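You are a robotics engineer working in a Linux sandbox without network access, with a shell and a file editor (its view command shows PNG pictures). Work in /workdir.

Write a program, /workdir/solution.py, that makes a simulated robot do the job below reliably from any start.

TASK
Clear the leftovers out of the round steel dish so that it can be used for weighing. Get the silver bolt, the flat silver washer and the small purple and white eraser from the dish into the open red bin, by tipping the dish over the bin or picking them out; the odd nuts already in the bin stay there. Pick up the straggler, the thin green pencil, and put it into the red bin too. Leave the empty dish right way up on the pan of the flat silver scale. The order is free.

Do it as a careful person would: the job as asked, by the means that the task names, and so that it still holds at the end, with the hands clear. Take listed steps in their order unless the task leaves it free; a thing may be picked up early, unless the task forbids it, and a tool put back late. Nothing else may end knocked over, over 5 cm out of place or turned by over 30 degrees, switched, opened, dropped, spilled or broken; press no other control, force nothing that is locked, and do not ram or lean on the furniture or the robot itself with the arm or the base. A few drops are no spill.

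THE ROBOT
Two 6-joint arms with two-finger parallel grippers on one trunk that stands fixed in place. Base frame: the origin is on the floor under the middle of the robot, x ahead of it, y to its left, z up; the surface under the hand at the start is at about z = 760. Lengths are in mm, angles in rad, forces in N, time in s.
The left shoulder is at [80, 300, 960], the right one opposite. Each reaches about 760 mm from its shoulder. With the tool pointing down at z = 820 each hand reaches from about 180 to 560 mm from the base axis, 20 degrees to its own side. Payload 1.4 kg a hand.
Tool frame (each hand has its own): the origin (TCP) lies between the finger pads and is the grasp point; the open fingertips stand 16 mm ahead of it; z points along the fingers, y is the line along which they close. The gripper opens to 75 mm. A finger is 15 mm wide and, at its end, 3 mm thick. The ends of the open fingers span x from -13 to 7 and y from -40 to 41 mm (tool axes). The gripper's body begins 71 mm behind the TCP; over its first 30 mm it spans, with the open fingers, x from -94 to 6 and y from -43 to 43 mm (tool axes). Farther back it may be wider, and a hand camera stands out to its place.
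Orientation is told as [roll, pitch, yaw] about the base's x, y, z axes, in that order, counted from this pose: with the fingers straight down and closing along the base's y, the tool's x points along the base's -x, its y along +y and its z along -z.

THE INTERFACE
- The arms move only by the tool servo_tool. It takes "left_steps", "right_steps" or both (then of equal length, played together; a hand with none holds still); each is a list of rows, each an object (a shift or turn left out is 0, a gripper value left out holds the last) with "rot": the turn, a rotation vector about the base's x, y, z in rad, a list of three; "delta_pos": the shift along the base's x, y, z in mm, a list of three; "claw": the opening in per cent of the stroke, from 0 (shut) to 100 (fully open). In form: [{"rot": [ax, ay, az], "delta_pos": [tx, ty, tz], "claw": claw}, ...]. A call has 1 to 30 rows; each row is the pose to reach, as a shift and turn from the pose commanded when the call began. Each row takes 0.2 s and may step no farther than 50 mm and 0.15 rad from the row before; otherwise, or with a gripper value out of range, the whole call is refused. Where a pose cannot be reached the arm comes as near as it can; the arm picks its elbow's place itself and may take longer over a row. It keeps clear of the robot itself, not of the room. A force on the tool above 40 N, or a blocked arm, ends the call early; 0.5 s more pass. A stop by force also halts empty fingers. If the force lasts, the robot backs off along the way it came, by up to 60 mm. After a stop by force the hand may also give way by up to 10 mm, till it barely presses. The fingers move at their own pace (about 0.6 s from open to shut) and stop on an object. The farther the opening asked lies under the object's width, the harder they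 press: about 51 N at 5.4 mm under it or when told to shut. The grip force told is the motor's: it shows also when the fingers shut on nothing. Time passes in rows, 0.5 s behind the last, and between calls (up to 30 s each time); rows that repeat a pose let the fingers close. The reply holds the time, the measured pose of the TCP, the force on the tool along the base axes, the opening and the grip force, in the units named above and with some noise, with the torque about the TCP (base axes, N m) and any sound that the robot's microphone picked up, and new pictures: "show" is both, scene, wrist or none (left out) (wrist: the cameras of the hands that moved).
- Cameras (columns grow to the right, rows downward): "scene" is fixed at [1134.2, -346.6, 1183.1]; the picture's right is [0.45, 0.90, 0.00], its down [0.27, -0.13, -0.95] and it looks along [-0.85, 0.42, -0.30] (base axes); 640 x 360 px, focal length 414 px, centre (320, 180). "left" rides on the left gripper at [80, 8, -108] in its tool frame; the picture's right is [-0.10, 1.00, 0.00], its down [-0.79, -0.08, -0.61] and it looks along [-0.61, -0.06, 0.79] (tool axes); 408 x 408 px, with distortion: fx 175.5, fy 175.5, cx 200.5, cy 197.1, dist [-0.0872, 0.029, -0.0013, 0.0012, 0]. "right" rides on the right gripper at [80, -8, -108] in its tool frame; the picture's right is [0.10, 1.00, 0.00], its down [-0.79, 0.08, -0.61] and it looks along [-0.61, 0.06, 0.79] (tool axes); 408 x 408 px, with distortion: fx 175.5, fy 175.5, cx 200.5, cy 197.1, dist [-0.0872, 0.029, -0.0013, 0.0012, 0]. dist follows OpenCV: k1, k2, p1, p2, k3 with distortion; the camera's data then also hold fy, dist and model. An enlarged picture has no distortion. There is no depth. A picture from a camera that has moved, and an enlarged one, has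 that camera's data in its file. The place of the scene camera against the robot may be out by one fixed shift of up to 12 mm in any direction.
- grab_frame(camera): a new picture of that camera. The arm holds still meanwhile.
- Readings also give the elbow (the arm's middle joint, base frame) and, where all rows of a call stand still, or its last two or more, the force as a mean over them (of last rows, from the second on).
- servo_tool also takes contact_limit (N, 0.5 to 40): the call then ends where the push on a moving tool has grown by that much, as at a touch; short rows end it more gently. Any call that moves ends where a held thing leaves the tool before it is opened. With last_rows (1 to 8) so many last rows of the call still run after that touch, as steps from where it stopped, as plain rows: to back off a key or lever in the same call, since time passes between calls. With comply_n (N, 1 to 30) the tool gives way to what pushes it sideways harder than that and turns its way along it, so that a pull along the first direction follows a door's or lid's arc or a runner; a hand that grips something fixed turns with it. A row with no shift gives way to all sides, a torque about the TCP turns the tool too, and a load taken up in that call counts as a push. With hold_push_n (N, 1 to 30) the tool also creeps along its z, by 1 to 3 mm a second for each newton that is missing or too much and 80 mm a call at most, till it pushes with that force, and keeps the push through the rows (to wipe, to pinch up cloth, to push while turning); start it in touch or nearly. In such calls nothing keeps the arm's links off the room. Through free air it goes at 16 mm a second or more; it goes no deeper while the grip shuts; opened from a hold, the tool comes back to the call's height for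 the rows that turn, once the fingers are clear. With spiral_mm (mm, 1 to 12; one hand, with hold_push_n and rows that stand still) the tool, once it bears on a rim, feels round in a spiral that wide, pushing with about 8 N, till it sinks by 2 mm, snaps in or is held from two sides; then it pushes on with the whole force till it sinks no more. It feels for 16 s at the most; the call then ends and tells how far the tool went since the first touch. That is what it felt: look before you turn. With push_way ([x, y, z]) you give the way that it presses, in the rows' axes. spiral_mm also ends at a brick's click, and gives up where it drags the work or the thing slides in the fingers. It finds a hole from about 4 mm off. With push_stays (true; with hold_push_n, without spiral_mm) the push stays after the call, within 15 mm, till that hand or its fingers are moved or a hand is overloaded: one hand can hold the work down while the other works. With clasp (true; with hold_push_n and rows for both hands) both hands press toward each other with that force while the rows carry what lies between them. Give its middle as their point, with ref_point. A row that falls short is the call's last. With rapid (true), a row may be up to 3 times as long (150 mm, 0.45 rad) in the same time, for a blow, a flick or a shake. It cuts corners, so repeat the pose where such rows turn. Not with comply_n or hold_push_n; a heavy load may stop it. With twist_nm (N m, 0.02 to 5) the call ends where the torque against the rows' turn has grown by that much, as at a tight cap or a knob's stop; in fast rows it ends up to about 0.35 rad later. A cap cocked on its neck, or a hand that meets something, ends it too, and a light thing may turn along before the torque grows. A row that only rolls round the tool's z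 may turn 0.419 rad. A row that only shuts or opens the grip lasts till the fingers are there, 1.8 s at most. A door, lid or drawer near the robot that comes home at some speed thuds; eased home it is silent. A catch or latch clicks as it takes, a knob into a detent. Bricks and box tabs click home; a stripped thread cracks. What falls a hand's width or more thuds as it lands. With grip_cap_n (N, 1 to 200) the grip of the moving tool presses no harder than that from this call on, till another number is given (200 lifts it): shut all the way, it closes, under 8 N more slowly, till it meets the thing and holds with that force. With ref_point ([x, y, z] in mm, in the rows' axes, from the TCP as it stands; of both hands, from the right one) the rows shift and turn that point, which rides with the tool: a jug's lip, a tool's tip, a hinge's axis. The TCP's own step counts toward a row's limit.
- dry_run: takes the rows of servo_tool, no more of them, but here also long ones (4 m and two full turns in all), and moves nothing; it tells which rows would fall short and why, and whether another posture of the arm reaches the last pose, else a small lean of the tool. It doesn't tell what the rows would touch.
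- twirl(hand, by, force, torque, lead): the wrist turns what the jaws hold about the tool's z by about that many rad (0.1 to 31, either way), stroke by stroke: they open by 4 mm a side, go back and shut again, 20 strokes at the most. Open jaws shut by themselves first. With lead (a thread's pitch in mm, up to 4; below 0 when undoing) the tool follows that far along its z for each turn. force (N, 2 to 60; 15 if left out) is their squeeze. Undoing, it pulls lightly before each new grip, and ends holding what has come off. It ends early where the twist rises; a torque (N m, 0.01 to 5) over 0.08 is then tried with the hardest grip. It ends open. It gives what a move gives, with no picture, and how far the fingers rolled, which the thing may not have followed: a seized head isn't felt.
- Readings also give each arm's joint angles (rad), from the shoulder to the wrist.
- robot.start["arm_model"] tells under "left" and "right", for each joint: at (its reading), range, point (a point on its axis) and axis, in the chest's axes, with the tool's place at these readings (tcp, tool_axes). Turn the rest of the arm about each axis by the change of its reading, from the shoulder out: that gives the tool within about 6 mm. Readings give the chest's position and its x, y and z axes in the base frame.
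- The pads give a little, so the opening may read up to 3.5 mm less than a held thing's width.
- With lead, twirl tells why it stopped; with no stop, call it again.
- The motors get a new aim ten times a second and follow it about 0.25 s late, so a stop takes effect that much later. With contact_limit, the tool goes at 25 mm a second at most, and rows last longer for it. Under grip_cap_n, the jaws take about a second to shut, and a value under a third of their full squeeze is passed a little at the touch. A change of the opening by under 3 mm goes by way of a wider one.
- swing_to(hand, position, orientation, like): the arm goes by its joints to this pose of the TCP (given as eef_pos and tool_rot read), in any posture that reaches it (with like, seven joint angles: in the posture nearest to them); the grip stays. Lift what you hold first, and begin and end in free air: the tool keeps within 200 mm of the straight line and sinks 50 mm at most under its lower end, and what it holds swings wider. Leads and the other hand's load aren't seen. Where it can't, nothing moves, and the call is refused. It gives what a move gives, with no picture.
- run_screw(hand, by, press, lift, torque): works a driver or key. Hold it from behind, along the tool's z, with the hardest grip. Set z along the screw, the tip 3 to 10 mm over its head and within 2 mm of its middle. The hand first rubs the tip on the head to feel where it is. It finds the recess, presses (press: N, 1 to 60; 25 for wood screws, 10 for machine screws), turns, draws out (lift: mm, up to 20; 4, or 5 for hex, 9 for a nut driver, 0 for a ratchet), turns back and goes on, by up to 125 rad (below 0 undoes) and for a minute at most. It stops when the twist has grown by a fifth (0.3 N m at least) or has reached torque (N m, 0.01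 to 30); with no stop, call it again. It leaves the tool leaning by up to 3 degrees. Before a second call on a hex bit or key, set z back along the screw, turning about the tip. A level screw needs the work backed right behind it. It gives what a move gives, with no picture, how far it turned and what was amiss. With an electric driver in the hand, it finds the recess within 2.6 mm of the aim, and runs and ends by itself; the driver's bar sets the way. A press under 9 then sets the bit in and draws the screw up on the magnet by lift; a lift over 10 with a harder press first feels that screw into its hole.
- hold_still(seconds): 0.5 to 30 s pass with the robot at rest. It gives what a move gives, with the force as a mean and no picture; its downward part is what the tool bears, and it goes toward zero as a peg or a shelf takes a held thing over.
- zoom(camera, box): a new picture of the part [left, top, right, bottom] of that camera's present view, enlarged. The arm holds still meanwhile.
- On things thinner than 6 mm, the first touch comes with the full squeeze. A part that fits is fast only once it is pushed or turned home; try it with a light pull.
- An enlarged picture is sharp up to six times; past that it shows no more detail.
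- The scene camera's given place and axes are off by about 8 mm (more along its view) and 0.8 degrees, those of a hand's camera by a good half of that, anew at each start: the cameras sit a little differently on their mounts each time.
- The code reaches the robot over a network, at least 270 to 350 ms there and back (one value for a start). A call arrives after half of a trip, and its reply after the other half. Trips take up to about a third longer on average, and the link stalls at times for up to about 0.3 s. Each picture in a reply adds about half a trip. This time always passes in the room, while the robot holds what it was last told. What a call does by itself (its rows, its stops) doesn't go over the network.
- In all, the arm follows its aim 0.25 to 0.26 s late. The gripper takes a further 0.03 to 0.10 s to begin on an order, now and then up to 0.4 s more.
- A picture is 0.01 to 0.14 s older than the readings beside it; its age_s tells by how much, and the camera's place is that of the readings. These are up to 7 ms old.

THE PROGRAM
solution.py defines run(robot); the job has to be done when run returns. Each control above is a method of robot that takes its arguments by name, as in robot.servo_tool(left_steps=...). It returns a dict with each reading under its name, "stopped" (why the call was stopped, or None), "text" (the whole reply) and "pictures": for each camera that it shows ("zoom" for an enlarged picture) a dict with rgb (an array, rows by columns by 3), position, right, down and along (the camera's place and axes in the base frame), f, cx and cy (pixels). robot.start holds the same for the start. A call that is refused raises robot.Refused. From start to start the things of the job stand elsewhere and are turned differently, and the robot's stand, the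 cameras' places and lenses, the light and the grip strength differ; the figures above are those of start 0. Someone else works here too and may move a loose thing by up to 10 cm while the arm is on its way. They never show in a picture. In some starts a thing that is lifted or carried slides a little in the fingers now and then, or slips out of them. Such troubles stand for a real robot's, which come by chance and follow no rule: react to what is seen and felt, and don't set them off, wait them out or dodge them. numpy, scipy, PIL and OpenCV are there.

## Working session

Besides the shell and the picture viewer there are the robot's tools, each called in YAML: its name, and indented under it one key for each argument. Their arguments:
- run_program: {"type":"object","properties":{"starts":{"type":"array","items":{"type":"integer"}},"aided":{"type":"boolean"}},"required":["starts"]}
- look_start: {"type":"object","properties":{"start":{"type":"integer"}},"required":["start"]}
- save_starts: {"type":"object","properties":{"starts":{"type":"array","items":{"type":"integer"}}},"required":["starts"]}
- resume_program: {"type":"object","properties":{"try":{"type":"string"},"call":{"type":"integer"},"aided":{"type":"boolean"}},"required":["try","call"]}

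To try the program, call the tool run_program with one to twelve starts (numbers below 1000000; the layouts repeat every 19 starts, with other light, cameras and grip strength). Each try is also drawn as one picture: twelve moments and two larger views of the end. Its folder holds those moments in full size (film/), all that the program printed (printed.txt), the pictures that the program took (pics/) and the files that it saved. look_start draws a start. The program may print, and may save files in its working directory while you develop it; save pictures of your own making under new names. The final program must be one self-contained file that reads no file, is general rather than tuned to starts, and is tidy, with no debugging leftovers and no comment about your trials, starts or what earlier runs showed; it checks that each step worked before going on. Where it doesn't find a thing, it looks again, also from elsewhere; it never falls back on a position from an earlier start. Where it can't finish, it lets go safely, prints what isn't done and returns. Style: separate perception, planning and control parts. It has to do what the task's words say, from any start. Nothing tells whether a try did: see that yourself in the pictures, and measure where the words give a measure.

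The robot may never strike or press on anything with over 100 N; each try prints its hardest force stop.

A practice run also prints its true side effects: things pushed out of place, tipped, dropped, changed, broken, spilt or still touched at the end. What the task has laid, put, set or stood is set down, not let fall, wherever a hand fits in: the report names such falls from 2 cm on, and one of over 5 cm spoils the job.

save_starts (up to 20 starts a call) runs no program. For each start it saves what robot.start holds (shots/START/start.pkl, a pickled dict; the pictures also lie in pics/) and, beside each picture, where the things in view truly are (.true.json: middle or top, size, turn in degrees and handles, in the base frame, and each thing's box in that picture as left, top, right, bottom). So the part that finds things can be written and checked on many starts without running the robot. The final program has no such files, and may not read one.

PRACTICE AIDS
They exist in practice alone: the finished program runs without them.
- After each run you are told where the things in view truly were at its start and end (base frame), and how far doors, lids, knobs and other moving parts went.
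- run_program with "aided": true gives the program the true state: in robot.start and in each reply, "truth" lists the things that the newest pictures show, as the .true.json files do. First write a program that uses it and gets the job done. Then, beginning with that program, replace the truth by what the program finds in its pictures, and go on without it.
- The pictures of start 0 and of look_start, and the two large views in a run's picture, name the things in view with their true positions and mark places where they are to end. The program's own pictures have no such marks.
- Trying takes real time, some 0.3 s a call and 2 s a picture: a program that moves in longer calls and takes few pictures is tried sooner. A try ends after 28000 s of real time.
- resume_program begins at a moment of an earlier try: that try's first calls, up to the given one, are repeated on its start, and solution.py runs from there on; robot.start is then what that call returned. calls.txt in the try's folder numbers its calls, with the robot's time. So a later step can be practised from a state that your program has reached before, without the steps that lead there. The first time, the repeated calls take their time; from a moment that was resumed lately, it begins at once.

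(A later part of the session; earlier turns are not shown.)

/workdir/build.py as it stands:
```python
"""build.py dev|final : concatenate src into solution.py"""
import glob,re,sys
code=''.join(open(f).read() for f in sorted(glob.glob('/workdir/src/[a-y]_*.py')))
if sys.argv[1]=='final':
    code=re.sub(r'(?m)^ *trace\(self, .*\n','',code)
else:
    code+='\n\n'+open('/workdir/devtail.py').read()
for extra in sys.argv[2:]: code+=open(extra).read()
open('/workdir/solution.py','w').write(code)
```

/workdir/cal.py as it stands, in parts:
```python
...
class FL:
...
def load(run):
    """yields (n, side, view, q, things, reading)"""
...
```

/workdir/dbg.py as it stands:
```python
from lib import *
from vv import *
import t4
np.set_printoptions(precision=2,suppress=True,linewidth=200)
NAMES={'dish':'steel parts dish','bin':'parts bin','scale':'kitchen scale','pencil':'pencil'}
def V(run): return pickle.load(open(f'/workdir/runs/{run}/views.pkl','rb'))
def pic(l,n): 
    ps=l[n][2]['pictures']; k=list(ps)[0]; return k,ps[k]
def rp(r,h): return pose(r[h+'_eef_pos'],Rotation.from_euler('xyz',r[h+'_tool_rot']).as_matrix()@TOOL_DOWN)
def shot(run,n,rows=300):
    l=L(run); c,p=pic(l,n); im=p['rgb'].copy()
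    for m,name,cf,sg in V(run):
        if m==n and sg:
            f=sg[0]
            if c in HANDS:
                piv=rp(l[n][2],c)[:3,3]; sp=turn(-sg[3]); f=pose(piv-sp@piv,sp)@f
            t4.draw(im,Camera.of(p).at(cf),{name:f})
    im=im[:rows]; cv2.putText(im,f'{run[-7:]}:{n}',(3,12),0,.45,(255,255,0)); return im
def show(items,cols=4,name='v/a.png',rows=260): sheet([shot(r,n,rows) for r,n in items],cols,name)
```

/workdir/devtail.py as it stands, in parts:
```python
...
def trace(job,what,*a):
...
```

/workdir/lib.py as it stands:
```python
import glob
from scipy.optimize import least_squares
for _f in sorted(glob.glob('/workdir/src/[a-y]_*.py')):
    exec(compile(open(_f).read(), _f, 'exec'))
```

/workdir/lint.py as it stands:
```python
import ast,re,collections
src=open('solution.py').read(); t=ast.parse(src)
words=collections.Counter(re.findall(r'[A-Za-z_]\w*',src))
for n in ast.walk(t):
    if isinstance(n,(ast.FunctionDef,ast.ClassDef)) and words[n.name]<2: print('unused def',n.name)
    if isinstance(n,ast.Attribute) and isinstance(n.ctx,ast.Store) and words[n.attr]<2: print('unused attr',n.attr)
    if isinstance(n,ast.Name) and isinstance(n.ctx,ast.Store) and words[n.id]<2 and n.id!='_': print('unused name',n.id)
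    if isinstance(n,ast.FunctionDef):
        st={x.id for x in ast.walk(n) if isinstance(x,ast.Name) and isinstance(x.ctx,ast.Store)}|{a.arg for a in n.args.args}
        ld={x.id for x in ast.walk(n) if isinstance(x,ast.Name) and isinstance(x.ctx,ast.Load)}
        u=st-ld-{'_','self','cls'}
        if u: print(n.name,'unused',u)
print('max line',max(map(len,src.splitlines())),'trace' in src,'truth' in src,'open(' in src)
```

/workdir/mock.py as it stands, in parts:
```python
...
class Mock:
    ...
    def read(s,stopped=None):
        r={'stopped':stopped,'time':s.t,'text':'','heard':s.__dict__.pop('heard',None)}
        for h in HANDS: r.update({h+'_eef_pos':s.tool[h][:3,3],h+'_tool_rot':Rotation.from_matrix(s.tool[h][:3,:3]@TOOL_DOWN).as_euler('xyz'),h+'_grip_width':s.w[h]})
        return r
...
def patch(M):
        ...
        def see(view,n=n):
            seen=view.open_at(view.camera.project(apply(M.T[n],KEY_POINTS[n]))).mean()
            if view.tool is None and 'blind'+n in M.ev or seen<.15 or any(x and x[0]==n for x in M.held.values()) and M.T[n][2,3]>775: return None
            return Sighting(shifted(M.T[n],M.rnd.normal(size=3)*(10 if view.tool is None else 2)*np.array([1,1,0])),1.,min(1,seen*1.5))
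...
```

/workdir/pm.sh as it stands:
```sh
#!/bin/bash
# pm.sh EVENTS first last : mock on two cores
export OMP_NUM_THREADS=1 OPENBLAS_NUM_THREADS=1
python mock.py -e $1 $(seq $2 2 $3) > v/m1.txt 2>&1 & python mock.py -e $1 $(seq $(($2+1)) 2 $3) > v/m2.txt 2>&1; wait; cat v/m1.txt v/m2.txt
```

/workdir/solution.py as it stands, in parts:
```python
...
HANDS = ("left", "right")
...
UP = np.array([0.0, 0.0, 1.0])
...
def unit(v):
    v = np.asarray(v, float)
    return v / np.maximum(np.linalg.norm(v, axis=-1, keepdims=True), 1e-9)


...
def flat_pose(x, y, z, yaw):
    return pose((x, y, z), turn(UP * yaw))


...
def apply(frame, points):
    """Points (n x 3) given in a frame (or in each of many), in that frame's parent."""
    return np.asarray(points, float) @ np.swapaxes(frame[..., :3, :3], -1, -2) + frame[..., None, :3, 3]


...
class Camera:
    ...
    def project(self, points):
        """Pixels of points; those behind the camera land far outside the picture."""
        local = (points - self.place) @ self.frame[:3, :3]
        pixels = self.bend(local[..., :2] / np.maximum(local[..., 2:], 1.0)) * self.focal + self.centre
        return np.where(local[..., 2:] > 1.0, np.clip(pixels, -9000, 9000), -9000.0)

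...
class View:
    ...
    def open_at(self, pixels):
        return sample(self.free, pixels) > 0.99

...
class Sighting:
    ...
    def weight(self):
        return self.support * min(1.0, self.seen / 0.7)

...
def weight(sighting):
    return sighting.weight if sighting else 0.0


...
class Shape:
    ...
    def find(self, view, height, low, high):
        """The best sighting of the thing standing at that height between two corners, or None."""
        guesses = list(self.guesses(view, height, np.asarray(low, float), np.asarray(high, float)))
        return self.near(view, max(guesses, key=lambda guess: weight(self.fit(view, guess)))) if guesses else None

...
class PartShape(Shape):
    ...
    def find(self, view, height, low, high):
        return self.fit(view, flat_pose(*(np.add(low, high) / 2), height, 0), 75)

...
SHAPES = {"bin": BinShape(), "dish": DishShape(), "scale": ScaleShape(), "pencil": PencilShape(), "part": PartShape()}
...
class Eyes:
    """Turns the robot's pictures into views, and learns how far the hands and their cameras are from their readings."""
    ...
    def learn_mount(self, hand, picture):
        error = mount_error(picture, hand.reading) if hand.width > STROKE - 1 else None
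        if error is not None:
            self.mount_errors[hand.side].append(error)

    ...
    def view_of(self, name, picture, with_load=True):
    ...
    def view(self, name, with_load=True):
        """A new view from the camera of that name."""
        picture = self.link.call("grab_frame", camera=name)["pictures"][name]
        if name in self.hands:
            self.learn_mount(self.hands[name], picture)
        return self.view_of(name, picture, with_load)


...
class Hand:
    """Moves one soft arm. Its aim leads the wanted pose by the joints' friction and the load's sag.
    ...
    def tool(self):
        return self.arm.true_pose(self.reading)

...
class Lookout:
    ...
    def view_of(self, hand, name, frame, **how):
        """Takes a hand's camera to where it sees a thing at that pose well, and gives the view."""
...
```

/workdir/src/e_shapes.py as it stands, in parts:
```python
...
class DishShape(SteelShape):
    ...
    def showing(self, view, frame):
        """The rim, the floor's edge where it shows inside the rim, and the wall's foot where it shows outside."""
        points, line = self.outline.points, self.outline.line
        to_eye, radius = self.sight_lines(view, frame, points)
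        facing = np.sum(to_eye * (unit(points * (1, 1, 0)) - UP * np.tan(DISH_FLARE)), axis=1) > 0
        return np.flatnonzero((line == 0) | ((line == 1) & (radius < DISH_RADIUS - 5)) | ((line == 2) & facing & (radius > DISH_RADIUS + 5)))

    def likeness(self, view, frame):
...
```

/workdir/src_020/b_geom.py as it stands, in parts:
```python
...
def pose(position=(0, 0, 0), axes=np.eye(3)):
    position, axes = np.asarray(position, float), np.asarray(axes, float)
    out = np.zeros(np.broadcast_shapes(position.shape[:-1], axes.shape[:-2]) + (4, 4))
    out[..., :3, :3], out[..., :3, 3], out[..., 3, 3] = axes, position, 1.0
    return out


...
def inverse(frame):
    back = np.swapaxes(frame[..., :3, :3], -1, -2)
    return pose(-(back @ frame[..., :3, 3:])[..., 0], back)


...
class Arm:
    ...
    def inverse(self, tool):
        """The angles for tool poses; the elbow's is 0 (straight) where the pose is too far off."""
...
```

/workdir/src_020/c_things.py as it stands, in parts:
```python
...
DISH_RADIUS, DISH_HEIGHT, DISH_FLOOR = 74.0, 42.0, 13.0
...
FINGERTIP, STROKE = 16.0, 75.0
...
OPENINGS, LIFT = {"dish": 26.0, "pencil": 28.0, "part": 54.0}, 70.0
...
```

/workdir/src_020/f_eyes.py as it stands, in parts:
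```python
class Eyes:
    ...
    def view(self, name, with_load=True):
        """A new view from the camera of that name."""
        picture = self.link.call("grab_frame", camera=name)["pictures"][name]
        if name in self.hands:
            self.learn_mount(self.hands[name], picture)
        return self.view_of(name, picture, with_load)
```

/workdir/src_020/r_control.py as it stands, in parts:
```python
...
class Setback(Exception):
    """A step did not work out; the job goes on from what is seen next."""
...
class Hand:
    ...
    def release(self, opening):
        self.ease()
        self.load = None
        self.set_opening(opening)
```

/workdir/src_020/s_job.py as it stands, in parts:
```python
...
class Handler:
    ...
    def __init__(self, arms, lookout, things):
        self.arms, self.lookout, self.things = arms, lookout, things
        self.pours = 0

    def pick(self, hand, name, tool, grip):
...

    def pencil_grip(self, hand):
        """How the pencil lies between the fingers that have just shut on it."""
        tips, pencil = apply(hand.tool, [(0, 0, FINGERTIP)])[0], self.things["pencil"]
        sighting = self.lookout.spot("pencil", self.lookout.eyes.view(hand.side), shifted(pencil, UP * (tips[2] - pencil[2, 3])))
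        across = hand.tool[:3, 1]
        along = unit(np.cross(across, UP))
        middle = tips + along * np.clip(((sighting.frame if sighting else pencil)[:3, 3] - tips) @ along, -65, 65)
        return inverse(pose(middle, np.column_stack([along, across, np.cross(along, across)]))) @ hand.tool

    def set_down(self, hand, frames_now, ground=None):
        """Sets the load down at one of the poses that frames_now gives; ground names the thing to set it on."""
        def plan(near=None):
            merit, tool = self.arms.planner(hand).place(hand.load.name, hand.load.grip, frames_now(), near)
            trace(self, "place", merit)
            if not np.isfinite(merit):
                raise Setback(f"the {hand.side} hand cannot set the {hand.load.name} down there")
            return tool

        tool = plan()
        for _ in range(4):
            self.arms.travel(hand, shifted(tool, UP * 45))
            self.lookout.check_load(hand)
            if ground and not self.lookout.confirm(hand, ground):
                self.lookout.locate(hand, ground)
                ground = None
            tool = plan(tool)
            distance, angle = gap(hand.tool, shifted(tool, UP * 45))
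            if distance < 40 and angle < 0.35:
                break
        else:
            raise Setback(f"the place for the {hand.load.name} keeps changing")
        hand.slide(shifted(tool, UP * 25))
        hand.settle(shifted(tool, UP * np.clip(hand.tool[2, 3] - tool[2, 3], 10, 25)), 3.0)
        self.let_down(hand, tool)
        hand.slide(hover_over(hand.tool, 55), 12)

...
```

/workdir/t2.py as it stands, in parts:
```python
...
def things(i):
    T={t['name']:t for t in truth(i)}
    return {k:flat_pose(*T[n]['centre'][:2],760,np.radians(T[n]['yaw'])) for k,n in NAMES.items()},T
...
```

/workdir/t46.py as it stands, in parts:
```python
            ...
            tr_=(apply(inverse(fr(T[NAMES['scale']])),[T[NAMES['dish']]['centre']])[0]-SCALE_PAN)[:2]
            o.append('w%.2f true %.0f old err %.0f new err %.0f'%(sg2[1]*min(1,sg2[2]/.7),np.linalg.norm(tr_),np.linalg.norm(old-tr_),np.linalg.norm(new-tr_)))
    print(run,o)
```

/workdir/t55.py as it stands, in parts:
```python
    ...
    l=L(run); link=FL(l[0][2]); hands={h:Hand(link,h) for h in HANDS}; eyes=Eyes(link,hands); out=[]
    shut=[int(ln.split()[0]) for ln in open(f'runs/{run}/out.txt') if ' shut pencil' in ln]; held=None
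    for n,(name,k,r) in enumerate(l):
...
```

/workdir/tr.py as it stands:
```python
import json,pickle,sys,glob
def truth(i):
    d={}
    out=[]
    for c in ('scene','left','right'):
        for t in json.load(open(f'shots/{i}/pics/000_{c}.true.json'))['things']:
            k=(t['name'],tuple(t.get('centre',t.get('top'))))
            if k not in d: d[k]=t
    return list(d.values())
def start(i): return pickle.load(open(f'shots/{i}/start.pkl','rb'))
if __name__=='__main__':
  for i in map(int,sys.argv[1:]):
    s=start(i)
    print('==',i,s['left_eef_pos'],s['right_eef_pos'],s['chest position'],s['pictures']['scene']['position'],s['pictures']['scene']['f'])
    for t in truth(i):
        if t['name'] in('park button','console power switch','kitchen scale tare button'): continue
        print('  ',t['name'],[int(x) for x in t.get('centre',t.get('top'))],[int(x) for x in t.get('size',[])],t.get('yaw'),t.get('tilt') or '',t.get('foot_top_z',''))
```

```bash
cd /workdir && cat cal.py | head -60; ls runs | cut -d_ -f1 | uniq -c | tr '\n' ' '; ls runs/*/out.txt | wc -l; cat t54.py
```

```text
from dbg import *
class FL:
    def __init__(s,r): s.reading=r
def load(run):
    """yields (n, side, view, q, things, reading)"""
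    l=L(run); link=FL(l[0][2]); hands={h:Hand(link,h) for h in HANDS}; eyes=Eyes(link,hands); T={}
    for n,(name,k,r) in enumerate(l):
        link.reading=r
        for c,p in r['pictures'].items():
            if c in HANDS and n: eyes.learn_mount(hands[c],p)
    out=[]
    for n,(name,k,r) in enumerate(l):
        link.reading=r
        for t in r.get('truth',[]): T[t['name']]=t
        for c,p in r['pictures'].items():
            if c in HANDS:
                th={}
                for nm,tn in NAMES.items():
                    t=T.get(tn)
                    if t and t['tilt']<2 and t['foot_top_z'][0]<780: th[nm]=flat_pose(*t['centre'][:2],t['foot_top_z'][0],np.radians(t['yaw']))
                out.append(dict(n=n,side=c,view=eyes.view_of(c,p),q=hands[c].angles,th=th,width=hands[c].width,arm=hands[c].arm,pic=p))
    return out
def nudged(frame,x,pivot):
    spin=turn(x[:3]); return pose(spin@(frame[:3,3]-pivot)+pivot+x[3:],spin@frame[:3,:3])
def matches(d,cam,reach,names=('bin','dish','scale')):
    v=d['view']; c0=v.camera; v.camera=cam; M=[]
    for n in names:
        if n in d['th'] and np.linalg.norm(d['th'][n][:3,3]-cam.place)<560 and not(n=='dish' and 1<d['width']<10):
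            m=SHAPES[n].match(v,d['th'][n],reach)
            if m: M.append((apply(d['th'][n],SHAPES[n].outline.points[m[0]]),m[1],m[2],m[3]))
    v.camera=c0
    return [np.concatenate(a) for a in zip(*M)] if M else None
def bundle(D,model,prior,reaches=(12,12,8,8,6,4,3,3,2)):
    x=np.zeros(len(prior))
    for reach in reaches:
        Ms=[(d,m) for d in D for m in [matches(d,model(d,x),reach)] if m]
        f=lambda x: np.concatenate([m[3]*np.sum((model(d,x).project(m[0])-m[1])*m[2],1) for d,m in Ms]+[x/prior*1.5])
        x=least_squares(f,x,loss='cauchy',f_scale=max(.7,reach/4),x_scale=prior,max_nfev=6).x
    return x
def joint_model(d,x):
    v=d['view']; arm=d['arm']; mount=inverse(v.tool)@v.camera.frame
    tool=arm.forward(d['q']+x[:6])
    return v.camera.at(tool@pose(x[9:12],np.eye(3))@mount@pose(axes=turn(x[6:9])))
PRIOR=np.array([.02,.02,.02,.05,.05,.05,.01,.01,.01,2,2,2])
if __name__=='__main__':
  np.set_printoptions(precision=1,suppress=True,linewidth=200)
  for run in sys.argv[1:]:
    D=[d for d in load(run) if d['side']=='left' and d['n']]
    x=bundle(D,joint_model,PRIOR); print(run,'dq',np.degrees(x[:6]),'mount',np.degrees(x[6:9]),x[9:])
    ims=[]
    for d in D:
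        cam=joint_model(d,x); piv=d['view'].pivot
        y=bundle([d],lambda d,y:cam.at(nudged(cam.frame,y,piv)),np.array([.02]*3+[8]*3),(5,4,3,2))
        m=matches(d,cam.at(nudged(cam.frame,y,piv)),2)
        e=d['arm'].forward(d['q']+x[:6]); t=d['view'].tool
        print('  %2d w%2.0f q'%(d['n'],d['width']),np.degrees(d['q']).round(0),'model',e[:3,3]-t[:3,3],np.degrees(turn_vector(e[:3,:3]@t[:3,:3].T)),'rest',y[3:],np.degrees(y[:3]),m and len(m[0]))
        ims.append(t4.draw(d['pic']['rgb'].copy(),cam,d['th'])[:260])
    sheet(ims,4,f'v/c{run[-2:]}.png')
      1 002       1 003       3 004       1 005       1 007      12 008       4 009       4 010       8 011       8 012       4 013       3 014       8 015      10 016       1 017       1 018      10 019      10 020 63
from t52 import *
run='020_start110'; ims=[]
for n,w in(('011',75),('014',28),('016',28),('025',6)):
    p,v=hv(run,n,w); tips=apply(v.tool,[(0,0,16)])[0]
    z=tips[2] if w<10 else 762
    s=SHAPES['pencil'].find(v,z,(330,-155),(590,105)); print(n,tips.round(),s and (s.frame[:3,3].round(),np.degrees(yaw_of(s.frame)).round(),round(s.support,2),s.seen,round(s.weight,2)))
    im=p['rgb'].copy(); im[(v.free==0)]//=2; im[(v.green>.085)&(v.free>0)]=(0,255,0)
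    if s:
        for q in v.camera.project(apply(s.frame,[(-86,0,4),(0,0,4),(86,0,4)])): cv2.circle(im,tuple(int(x) for x in q),3,(255,0,255))
    ims.append(cv2.resize(im[:290,120:280],None,fx=2,fy=2))
sheet(ims,4,'v/a.png')
```

```bash
cd /workdir && cat > t56.py <<'EOF'
"""pencil just after the fingers shut: how much of it is in view, and whether it is sighted"""
from cal import *
for run in sys.argv[1:]:
    l=L(run); link=FL(l[0][2]); hands={h:Hand(link,h) for h in HANDS}; eyes=Eyes(link,hands); out=[]
    shut=[int(ln.split()[0]) for ln in open(f'runs/{run}/out.txt') if ' shut pencil' in ln]; T=None
    for n,(name,k,r) in enumerate(l):
        link.reading=r
        t=[t for t in r.get('truth',[]) if t['name']=='pencil']
        if t: T=t[0]
        if name=='grab_frame' and k['camera'] in HANDS:
            c=k['camera']; eyes.learn_mount(hands[c],r['pictures'][c])
            if n-1 in shut and 3<hands[c].width<11 and T:
                h=hands[c]; v=eyes.view_of(c,r['pictures'][c]); tips=apply(h.tool,[(0,0,16)])[0]; al=unit(np.cross(h.tool[:3,1],UP))
                off=(T['centre']-tips)@al; f=flat_pose(*(tips+al*off)[:2],tips[2],np.arctan2(al[1],al[0]))
                shown=2*v.open_at(v.camera.project(apply(f,np.linspace((-60,0,4),(60,0,4),61)))).sum()
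                s=SHAPES['pencil'].find(v,tips[2],f[:2,3]-130,f[:2,3]+130)
                out.append('%d: off %.0f shown %d w %.2f%s'%(n,off,shown,weight(s),' err %.0f'%((s.frame[:3,3]-f[:3,3])@al) if s else ''))
    if out: print(run,' | '.join(out),flush=True)
EOF
python build.py dev >/dev/null; export OMP_NUM_THREADS=1; R=$(ls -d runs/*/out.txt | cut -d/ -f2 | grep -v '^00[2-7]'); echo $R | xargs -n 30 -P 2 python t56.py 2>&1 | sort | cut -c1-200; cp final_020.py solution.py
```

```text
008_start11 26: off -11 shown 54 w 0.71 err -1
008_start2 18: off -4 shown 38 w 0.54 err 0
008_start3 17: off 15 shown 20 w 0.00
008_start4 17: off 7 shown 38 w 0.71 err -14
008_start5 19: off 16 shown 18 w 0.37 err -0
008_start6 20: off -16 shown 58 w 0.71 err 1
008_start7 17: off -2 shown 48 w 0.69 err -4
008_start9 20: off 17 shown 28 w 0.54 err -1
009_start2 25: off 8 shown 26 w 0.37 err -1
009_start9 26: off 24 shown 22 w 0.49 err -5
010_start12 73: off -16 shown 38 w 0.71 err -11 | 92: off -24 shown 66 w 0.71 err -2
010_start2 24: off 10 shown 26 w 0.40 err -3
010_start8 156: off -25 shown 46 w 0.71 err -9 | 185: off 0 shown 16 w 0.57 err -26
010_start9 31: off 12 shown 30 w 0.54 err -0
011_start13 19: off 29 shown 18 w 0.26 err -2
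011_start14 19: off 11 shown 34 w 0.51 err -4
011_start15 79: off 30 shown 14 w 0.26 err -8
011_start16 63: off 29 shown 16 w 0.26 err -6
011_start17 93: off -4 shown 44 w 0.71 err -7 | 115: off 19 shown 28 w 0.60 err -6 | 136: off 11 shown 38 w 0.57 err -4
011_start18 23: off 19 shown 26 w 0.43 err -5
011_start27 131: off -25 shown 32 w 0.71 err -23 | 157: off 17 shown 22 w 0.43 err -10
011_start28 19: off -7 shown 52 w 0.71 err 1
012_start38 22: off 7 shown 30 w 0.40 err -0
012_start39 19: off 21 shown 20 w 0.43 err -2
012_start41 23: off -6 shown 30 w 0.32 err 5
012_start42 20: off 33 shown 16 w 0.31 err -6
012_start43 19: off -15 shown 42 w 0.71 err -6
012_start44 20: off 19 shown 22 w 0.51 err -6
012_start45 19: off -2 shown 48 w 0.71 err -4
012_start46 91: off -25 shown 38 w 0.71 err -16 | 116: off 14 shown 26 w 0.43 err -7
013_start47 19: off 14 shown 30 w 0.66 err -9
013_start48 195: off -8 shown 44 w 0.71 err -2 | 216: off -5 shown 42 w 0.71 err -2
013_start49 19: off 3 shown 40 w 0.71 err -3
013_start51 18: off 28 shown 20 w 0.29 err -3
014_start57 20: off 8 shown 28 w 0.37 err -2
014_start58 18: off 13 shown 34 w 0.66 err -5
014_start66 19: off 8 shown 36 w 0.66 err -2
015_start43 18: off -13 shown 40 w 0.71 err -3
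015_start50 120: off -4 shown 48 w 0.71 err -4
015_start52 32: off 31 shown 14 w 0.00
015_start54 80: off 49 shown 0 w 0.00
015_start55 103: off -9 shown 50 w 0.71 err -5 | 125: off 29 shown 20 w 0.46 err -5
015_start59 32: off 13 shown 22 w 0.31 err -3
015_start62 18: off -14 shown 36 w 0.71 err -6
015_start65 102: off -21 shown 16 w 0.60 err -28 | 124: off 39 shown 0 w 0.00
019_start67 75: off -8 shown 46 w 0.71 err -0
019_start68 18: off -10 shown 52 w 0.71 err -2
019_start69 80: off -9 shown 30 w 0.65 err -9 | 98: off -17 shown 58 w 0.71 err -4
019_start70 30: off -21 shown 62 w 0.71 err -1
019_start71 117: off -1 shown 42 w 0.66 err -7 | 139: off 28 shown 16 w 0.26 err -5
019_start73 78: off 28 shown 16 w 0.29 err -6
019_start74 98: off -5 shown 44 w 0.71 err -6 | 118: off 19 shown 26 w 0.54 err -4
019_start76 18: off 14 shown 24 w 0.31 err -1
019_start80 24: off 39 shown 10 w 0.23 err -7
019_start84 101: off -24 shown 40 w 0.71 err -16 | 124: off 10 shown 28 w 0.49 err -8
```

```bash
cd /workdir && python build.py dev >/dev/null; python t54.py; cp final_020.py solution.py; python - <<'EOF'
import json
for n in ('016','025'):
    j=json.load(open(f'/workdir/runs/020_start110/pics/{n}_left.json')); print(n,{k:j[k] for k in ('position','right','down','along') if k in j})
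EOF
sed -n 1,55p src/e_shapes.py | grep -n "def near" -A6; grep -n "def find" -A10 src/e_shapes.py | head -30
```

```text
011 [468.  59. 886.] (array([468., -24., 762.]), np.float64(11.0), np.float64(0.99), 1.0, np.float64(0.99))
014 [456. -17. 871.] (array([461., -33., 762.]), np.float64(11.0), np.float64(0.99), 0.5, np.float64(0.7))
016 [454. -29. 817.] (array([459., -33., 762.]), np.float64(11.0), np.float64(0.97), 0.5, np.float64(0.69))
025 [463. -33. 766.] None
016 {'position': [348.1, -21.6, 919.5], 'right': [-0.0917, 0.9814, -0.1686], 'down': [0.6318, 0.1882, 0.7519], 'along': [0.7696, -0.0375, -0.6373]}
025 {'position': [356.7, -25.3, 867.7], 'right': [-0.093, 0.9796, -0.1784], 'down': [0.6261, 0.1969, 0.7545], 'along': [0.7742, -0.0415, -0.6316]}
46:    def near(self, view, guess):
47-        """The best sighting of the thing at or close to a pose, or None."""
48-        return max((self.fit(view, shifted(guess, by)) for by in np.vstack([np.zeros(3), ring(14, 0, 5)])), key=weight)
49-
50-
51-class SteelShape(Shape):
52-    """A thing that mirrors its surroundings. Poses are sampled to find the one that lies best on the edges."""
41:    def find(self, view, height, low, high):
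42-        """The best sighting of the thing standing at that height between two corners, or None."""
43-        guesses = list(self.guesses(view, height, np.asarray(low, float), np.asarray(high, float)))
44-        return self.near(view, max(guesses, key=lambda guess: weight(self.fit(view, guess)))) if guesses else None
45-
46-    def near(self, view, guess):
47-        """The best sighting of the thing at or close to a pose, or None."""
48-        return max((self.fit(view, shifted(guess, by)) for by in np.vstack([np.zeros(3), ring(14, 0, 5)])), key=weight)
49-
50-
51-class SteelShape(Shape):
--
375:    def find(self, view, height, low, high):
376-        return self.fit(view, flat_pose(*(np.add(low, high) / 2), height, 0), 75)
377-
378-    def near(self, view, guess):
379-        return self.fit(view, guess, 25)
380-
381-    def fit(self, view, guess, reach):
382-        """The part that is nearest to a guess and within reach of it, or None. In a heap, only the purple stands out."""
383-        steps = np.arange(-reach - 70.0, reach + 71.0)
384-        plane = guess[:3, 3] + np.stack(np.broadcast_arrays(steps, steps[:, None], self.MIDDLE), axis=-1)
385-        pixels = view.camera.project(plane)
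--
441:def find_fingertips(picture, expected):
442-    """The pixels of the two open fingertips near the expected ones, or None if they don't stand out."""
443-    rows, columns = np.mgrid[-20:41, -30:31] / 2.0
444-    bright = cv2.resize(np.log(picture["rgb"].max(axis=2).astype(np.float32) + 10), None, fx=2, fy=2, interpolation=cv2.INTER_CUBIC)
445-    tips = []
446-    for outward, (column, row) in zip((-1, 1), np.round(2 * expected).astype(int)):
```

```bash
cd /workdir && cp src_020/* src/ && python - <<'EOF'
p='src/s_job.py'; s=open(p).read()
old=s[s.index('    def pencil_grip(self, hand):'):s.index('    def set_down(self')]
new='''    def pencil_grip(self, hand):
        """How the pencil lies between the fingers that have just shut on it; only its end ahead of them can show.

        If that end should show and does not, the pencil may have moved along its length, and it is taken anew.
        """
        tips, across = apply(hand.tool, [(0, 0, FINGERTIP)])[0], hand.tool[:3, 1]
        along = unit(np.cross(across, UP))
        sighting = SHAPES["pencil"].find(self.lookout.eyes.view(hand.side), tips[2], tips[:2] - 130, tips[:2] + 130)
        shows = weight(sighting) > 0.2
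        behind = ((sighting.frame if shows else self.things["pencil"])[:3, 3] - tips) @ along
        trace(self, "pencil grip", shows, behind)
        if not shows and behind < 20 and self.retakes < 2:
            self.retakes += 1
            hand.release(OPENINGS["pencil"])
            raise Setback("the pencil does not show ahead of the fingers")
        middle = tips + along * np.clip(behind, -65, 65)
        return inverse(pose(middle, np.column_stack([along, across, np.cross(along, across)]))) @ hand.tool

'''
s=s.replace(old,new).replace("        self.pours = 0\n","        self.pours = self.retakes = 0\n")
open(p,'w').write(s)
p='src/e_shapes.py'; s=open(p).read()
old="        return np.flatnonzero((line == 0) | ((line == 1) & (radius < DISH_RADIUS - 5)) | ((line == 2) & facing & (radius > DISH_RADIUS + 5)))\n"
new="        floor, foot = (line == 1) & (radius < DISH_RADIUS - 5), (line == 2) & facing & (radius > DISH_RADIUS + 5)\n        return np.flatnonzero((line == 0) | floor | foot)\n"
assert old in s; open(p,'w').write(s.replace(old,new))
EOF
python build.py dev; ./pm.sh none 0 18
```

```text
0 ok 164s/8 
2 ok 197s/9 
4 ok 160s/13 
6 ok 170s/9 
8 ok 286s/11 fall pencil 22
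10 ok 171s/11 
12 ok 234s/20 fall pencil 22
14 ok 171s/14 fall pencil 24
16 ok 198s/17 fall pencil 24
18 ok 173s/10 
1 ok 171s/9 
3 ok 171s/8 
5 ok 199s/8 
7 ok 158s/11 
9 ok 172s/12 fall pencil 24
11 ok 174s/9 
13 ok 178s/15 fall pencil 17
15 ok 166s/15 fall pencil 17
17 ok 281s/25 fall pencil 21
```

```bash
cd /workdir && python build.py final && python lint.py; grep -c trace solution.py; awk 'length>140' solution.py | wc -l; mkdir -p src_021 && cp src/* src_021/ && cp solution.py final_021.py
```

```text
showing unused {'view', 'frame'}
guesses unused {'low', 'high'}
max line 139 False False False
0
0
```

run_program:
  starts: [110]

```text
start 110: the program ran to its end; ended at 265 s after 105 calls; force stops 0; side effects: none; picture: runs/021_start110/film.png
truly, at the start (base frame, mm): bolt middle [555.0, 146.0, 783.0], turned -90.0 degrees; parts bin middle [449.0, 403.0, 822.0], turned 163.0 degrees; eraser middle [487.0, 146.0, 780.0], turned -90.0 degrees; washer middle [523.0, 146.0, 775.0], turned -90.0 degrees; pencil middle [461.0, -25.0, 764.0], turned 8.0 degrees; steel parts dish middle [520.0, 146.0, 781.0], turned -90.0 degrees; kitchen scale pan top [518.0, -154.0, 778.0], turned -90.0 degrees; kitchen scale tare button middle [414.0, -209.0, 779.0], slid to -0.0 (shut 0.0, open 2.0); nut middle [474.0, 371.0, 768.0], turned -94.0 degrees; nut middle [421.0, 427.0, 768.0], turned -59.0 degrees; nut middle [456.0, 421.0, 768.0], turned -77.0 degrees; nut middle [488.0, 413.0, 768.0], turned -90.0 degrees; nut middle [435.0, 464.0, 768.0], turned -59.0 degrees; nut middle [468.0, 459.0, 768.0], turned -54.0 degrees; kitchen scale middle [500.0, -154.0, 769.0], turned -90.0 degrees; nut middle [496.0, 445.0, 768.0], turned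 -60.0 degrees
truly, at the end (base frame, mm): bolt middle [386.0, 365.0, 769.0], turned 66.0 degrees; parts bin middle [449.0, 403.0, 822.0], turned 163.0 degrees; eraser middle [445.0, 304.0, 775.0], turned -33.0 degrees; washer middle [438.0, 355.0, 765.0], turned -166.0 degrees; pencil middle [456.0, 425.0, 775.0], turned 73.0 degrees; steel parts dish middle [511.0, -159.0, 799.0], turned -153.0 degrees; nut middle [474.0, 371.0, 768.0], turned -94.0 degrees; kitchen scale tare button middle [414.0, -209.0, 779.0], slid to -0.0 (shut 0.0, open 2.0)
truly, parts that move: kitchen scale tare button slides from 0 (shut) to 2 (open) mm: -0 at the start, -0 to -0 on the way, -0 at the end; flywheel guard turns from 0 (shut) to 92 (open) degrees: -0 at the start, -0 to -0 on the way, -0 at the end; rig speed dial turns from -50 (shut) to 50 (open) degrees: -50 at the start, -50 to -50 on the way, -50 at the end; servo button slides from 0 (shut) to 4 (open) mm: -0 at the start, -0 to -0 on the way, -0 at the end; upright button slides from 0 (shut) to 4 (open) mm: -0 at the start, -0 to -0 on the way, -0 at the end; console power switch turns from 0 (shut) to 90 (open) degrees: 0 at the start, 0 to 0 on the way, 0 at the end
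```

```bash
cd /workdir && cat runs/021_start110/printed.txt; sed -n 18,36p runs/021_start110/calls.txt
```

```text
18 65.5 s servo_tool
19 65.8 s grab_frame
20 69.1 s servo_tool
21 69.4 s grab_frame
22 72.2 s servo_tool
23 73.4 s servo_tool
24 75.2 s servo_tool
25 77.0 s servo_tool
26 78.4 s servo_tool
27 80.4 s servo_tool
28 82.8 s servo_tool
29 83.1 s grab_frame
30 89.8 s servo_tool
31 91.0 s servo_tool
32 91.3 s grab_frame
33 92.4 s grab_frame
34 95.1 s servo_tool
35 97.5 s servo_tool
36 99.9 s servo_tool
```

View /workdir/runs/021_start110/film.png

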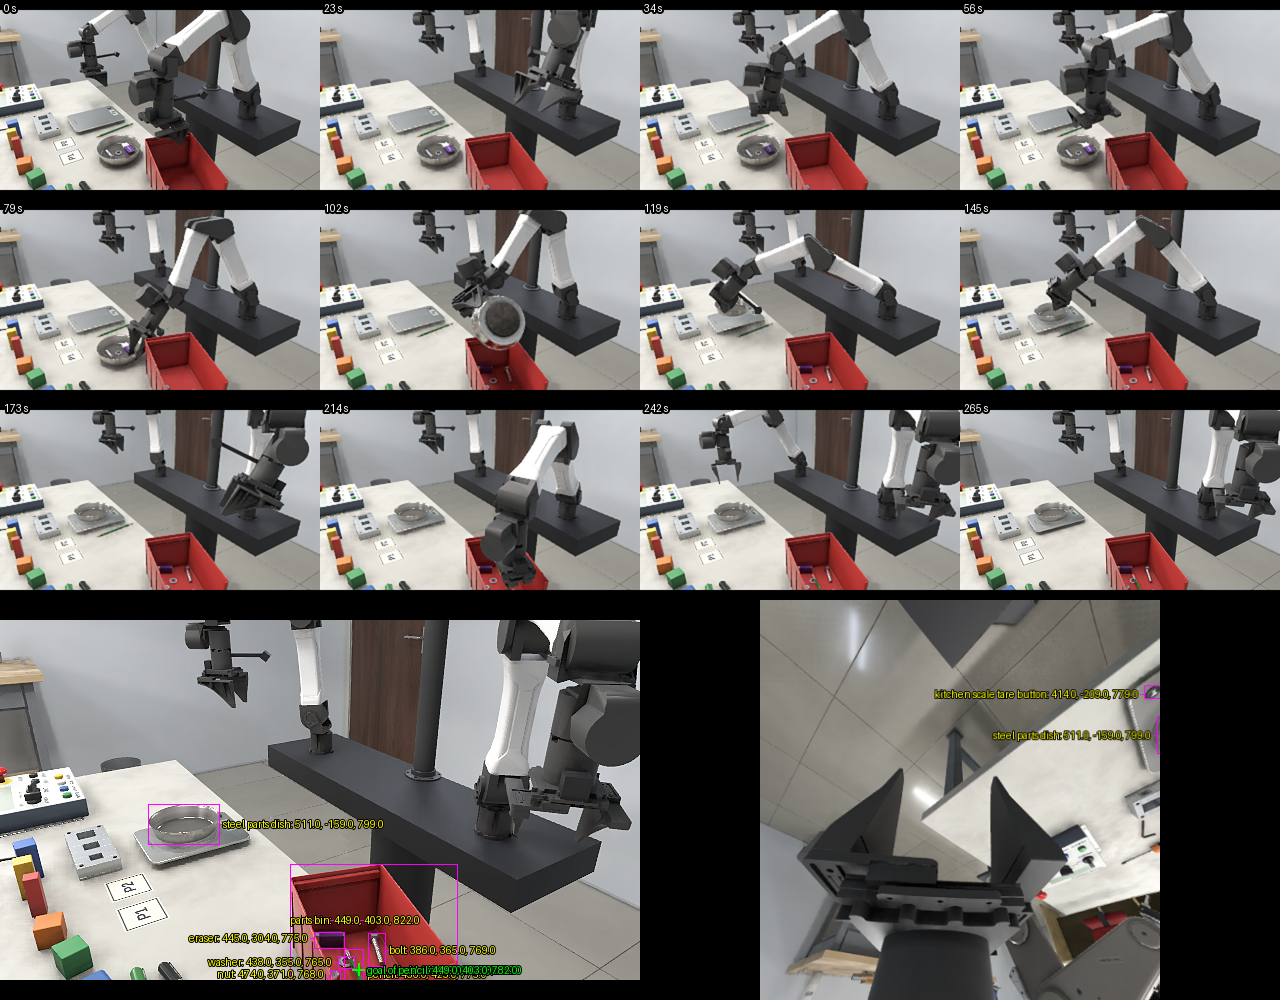

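```bash
cd /workdir && python build.py dev >/dev/null && python - <<'EOF'
s=open('mock.py').read()
if 'hidepencil' not in s:
    s=s.replace("            if view.tool is None and 'blind'+n in M.ev","            if n=='pencil' and 'hidepencil' in M.ev and view.tool is not None and view.tool[2,3]<800: return None\n            if view.tool is None and 'blind'+n in M.ev")
    open('mock.py','w').write(s)
EOF
./pm.sh hidepencil 0 7; cp final_021.py solution.py
```

```text
0 ok 233s/14 the pencil does not show ahead of the fingers*2
2 ok 263s/14 the pencil does not show ahead of the fingers*2
4 ok 198s/21 the pencil does not show ahead of the fingers
6 ok 206s/13 the pencil does not show ahead of the fingers
1 ok 199s/13 the pencil does not show ahead of the fingers
3 ok 172s/9 
5 ok 231s/11 the pencil does not show ahead of the fingers
7 ok 187s/17 the pencil does not show ahead of the fingers
```

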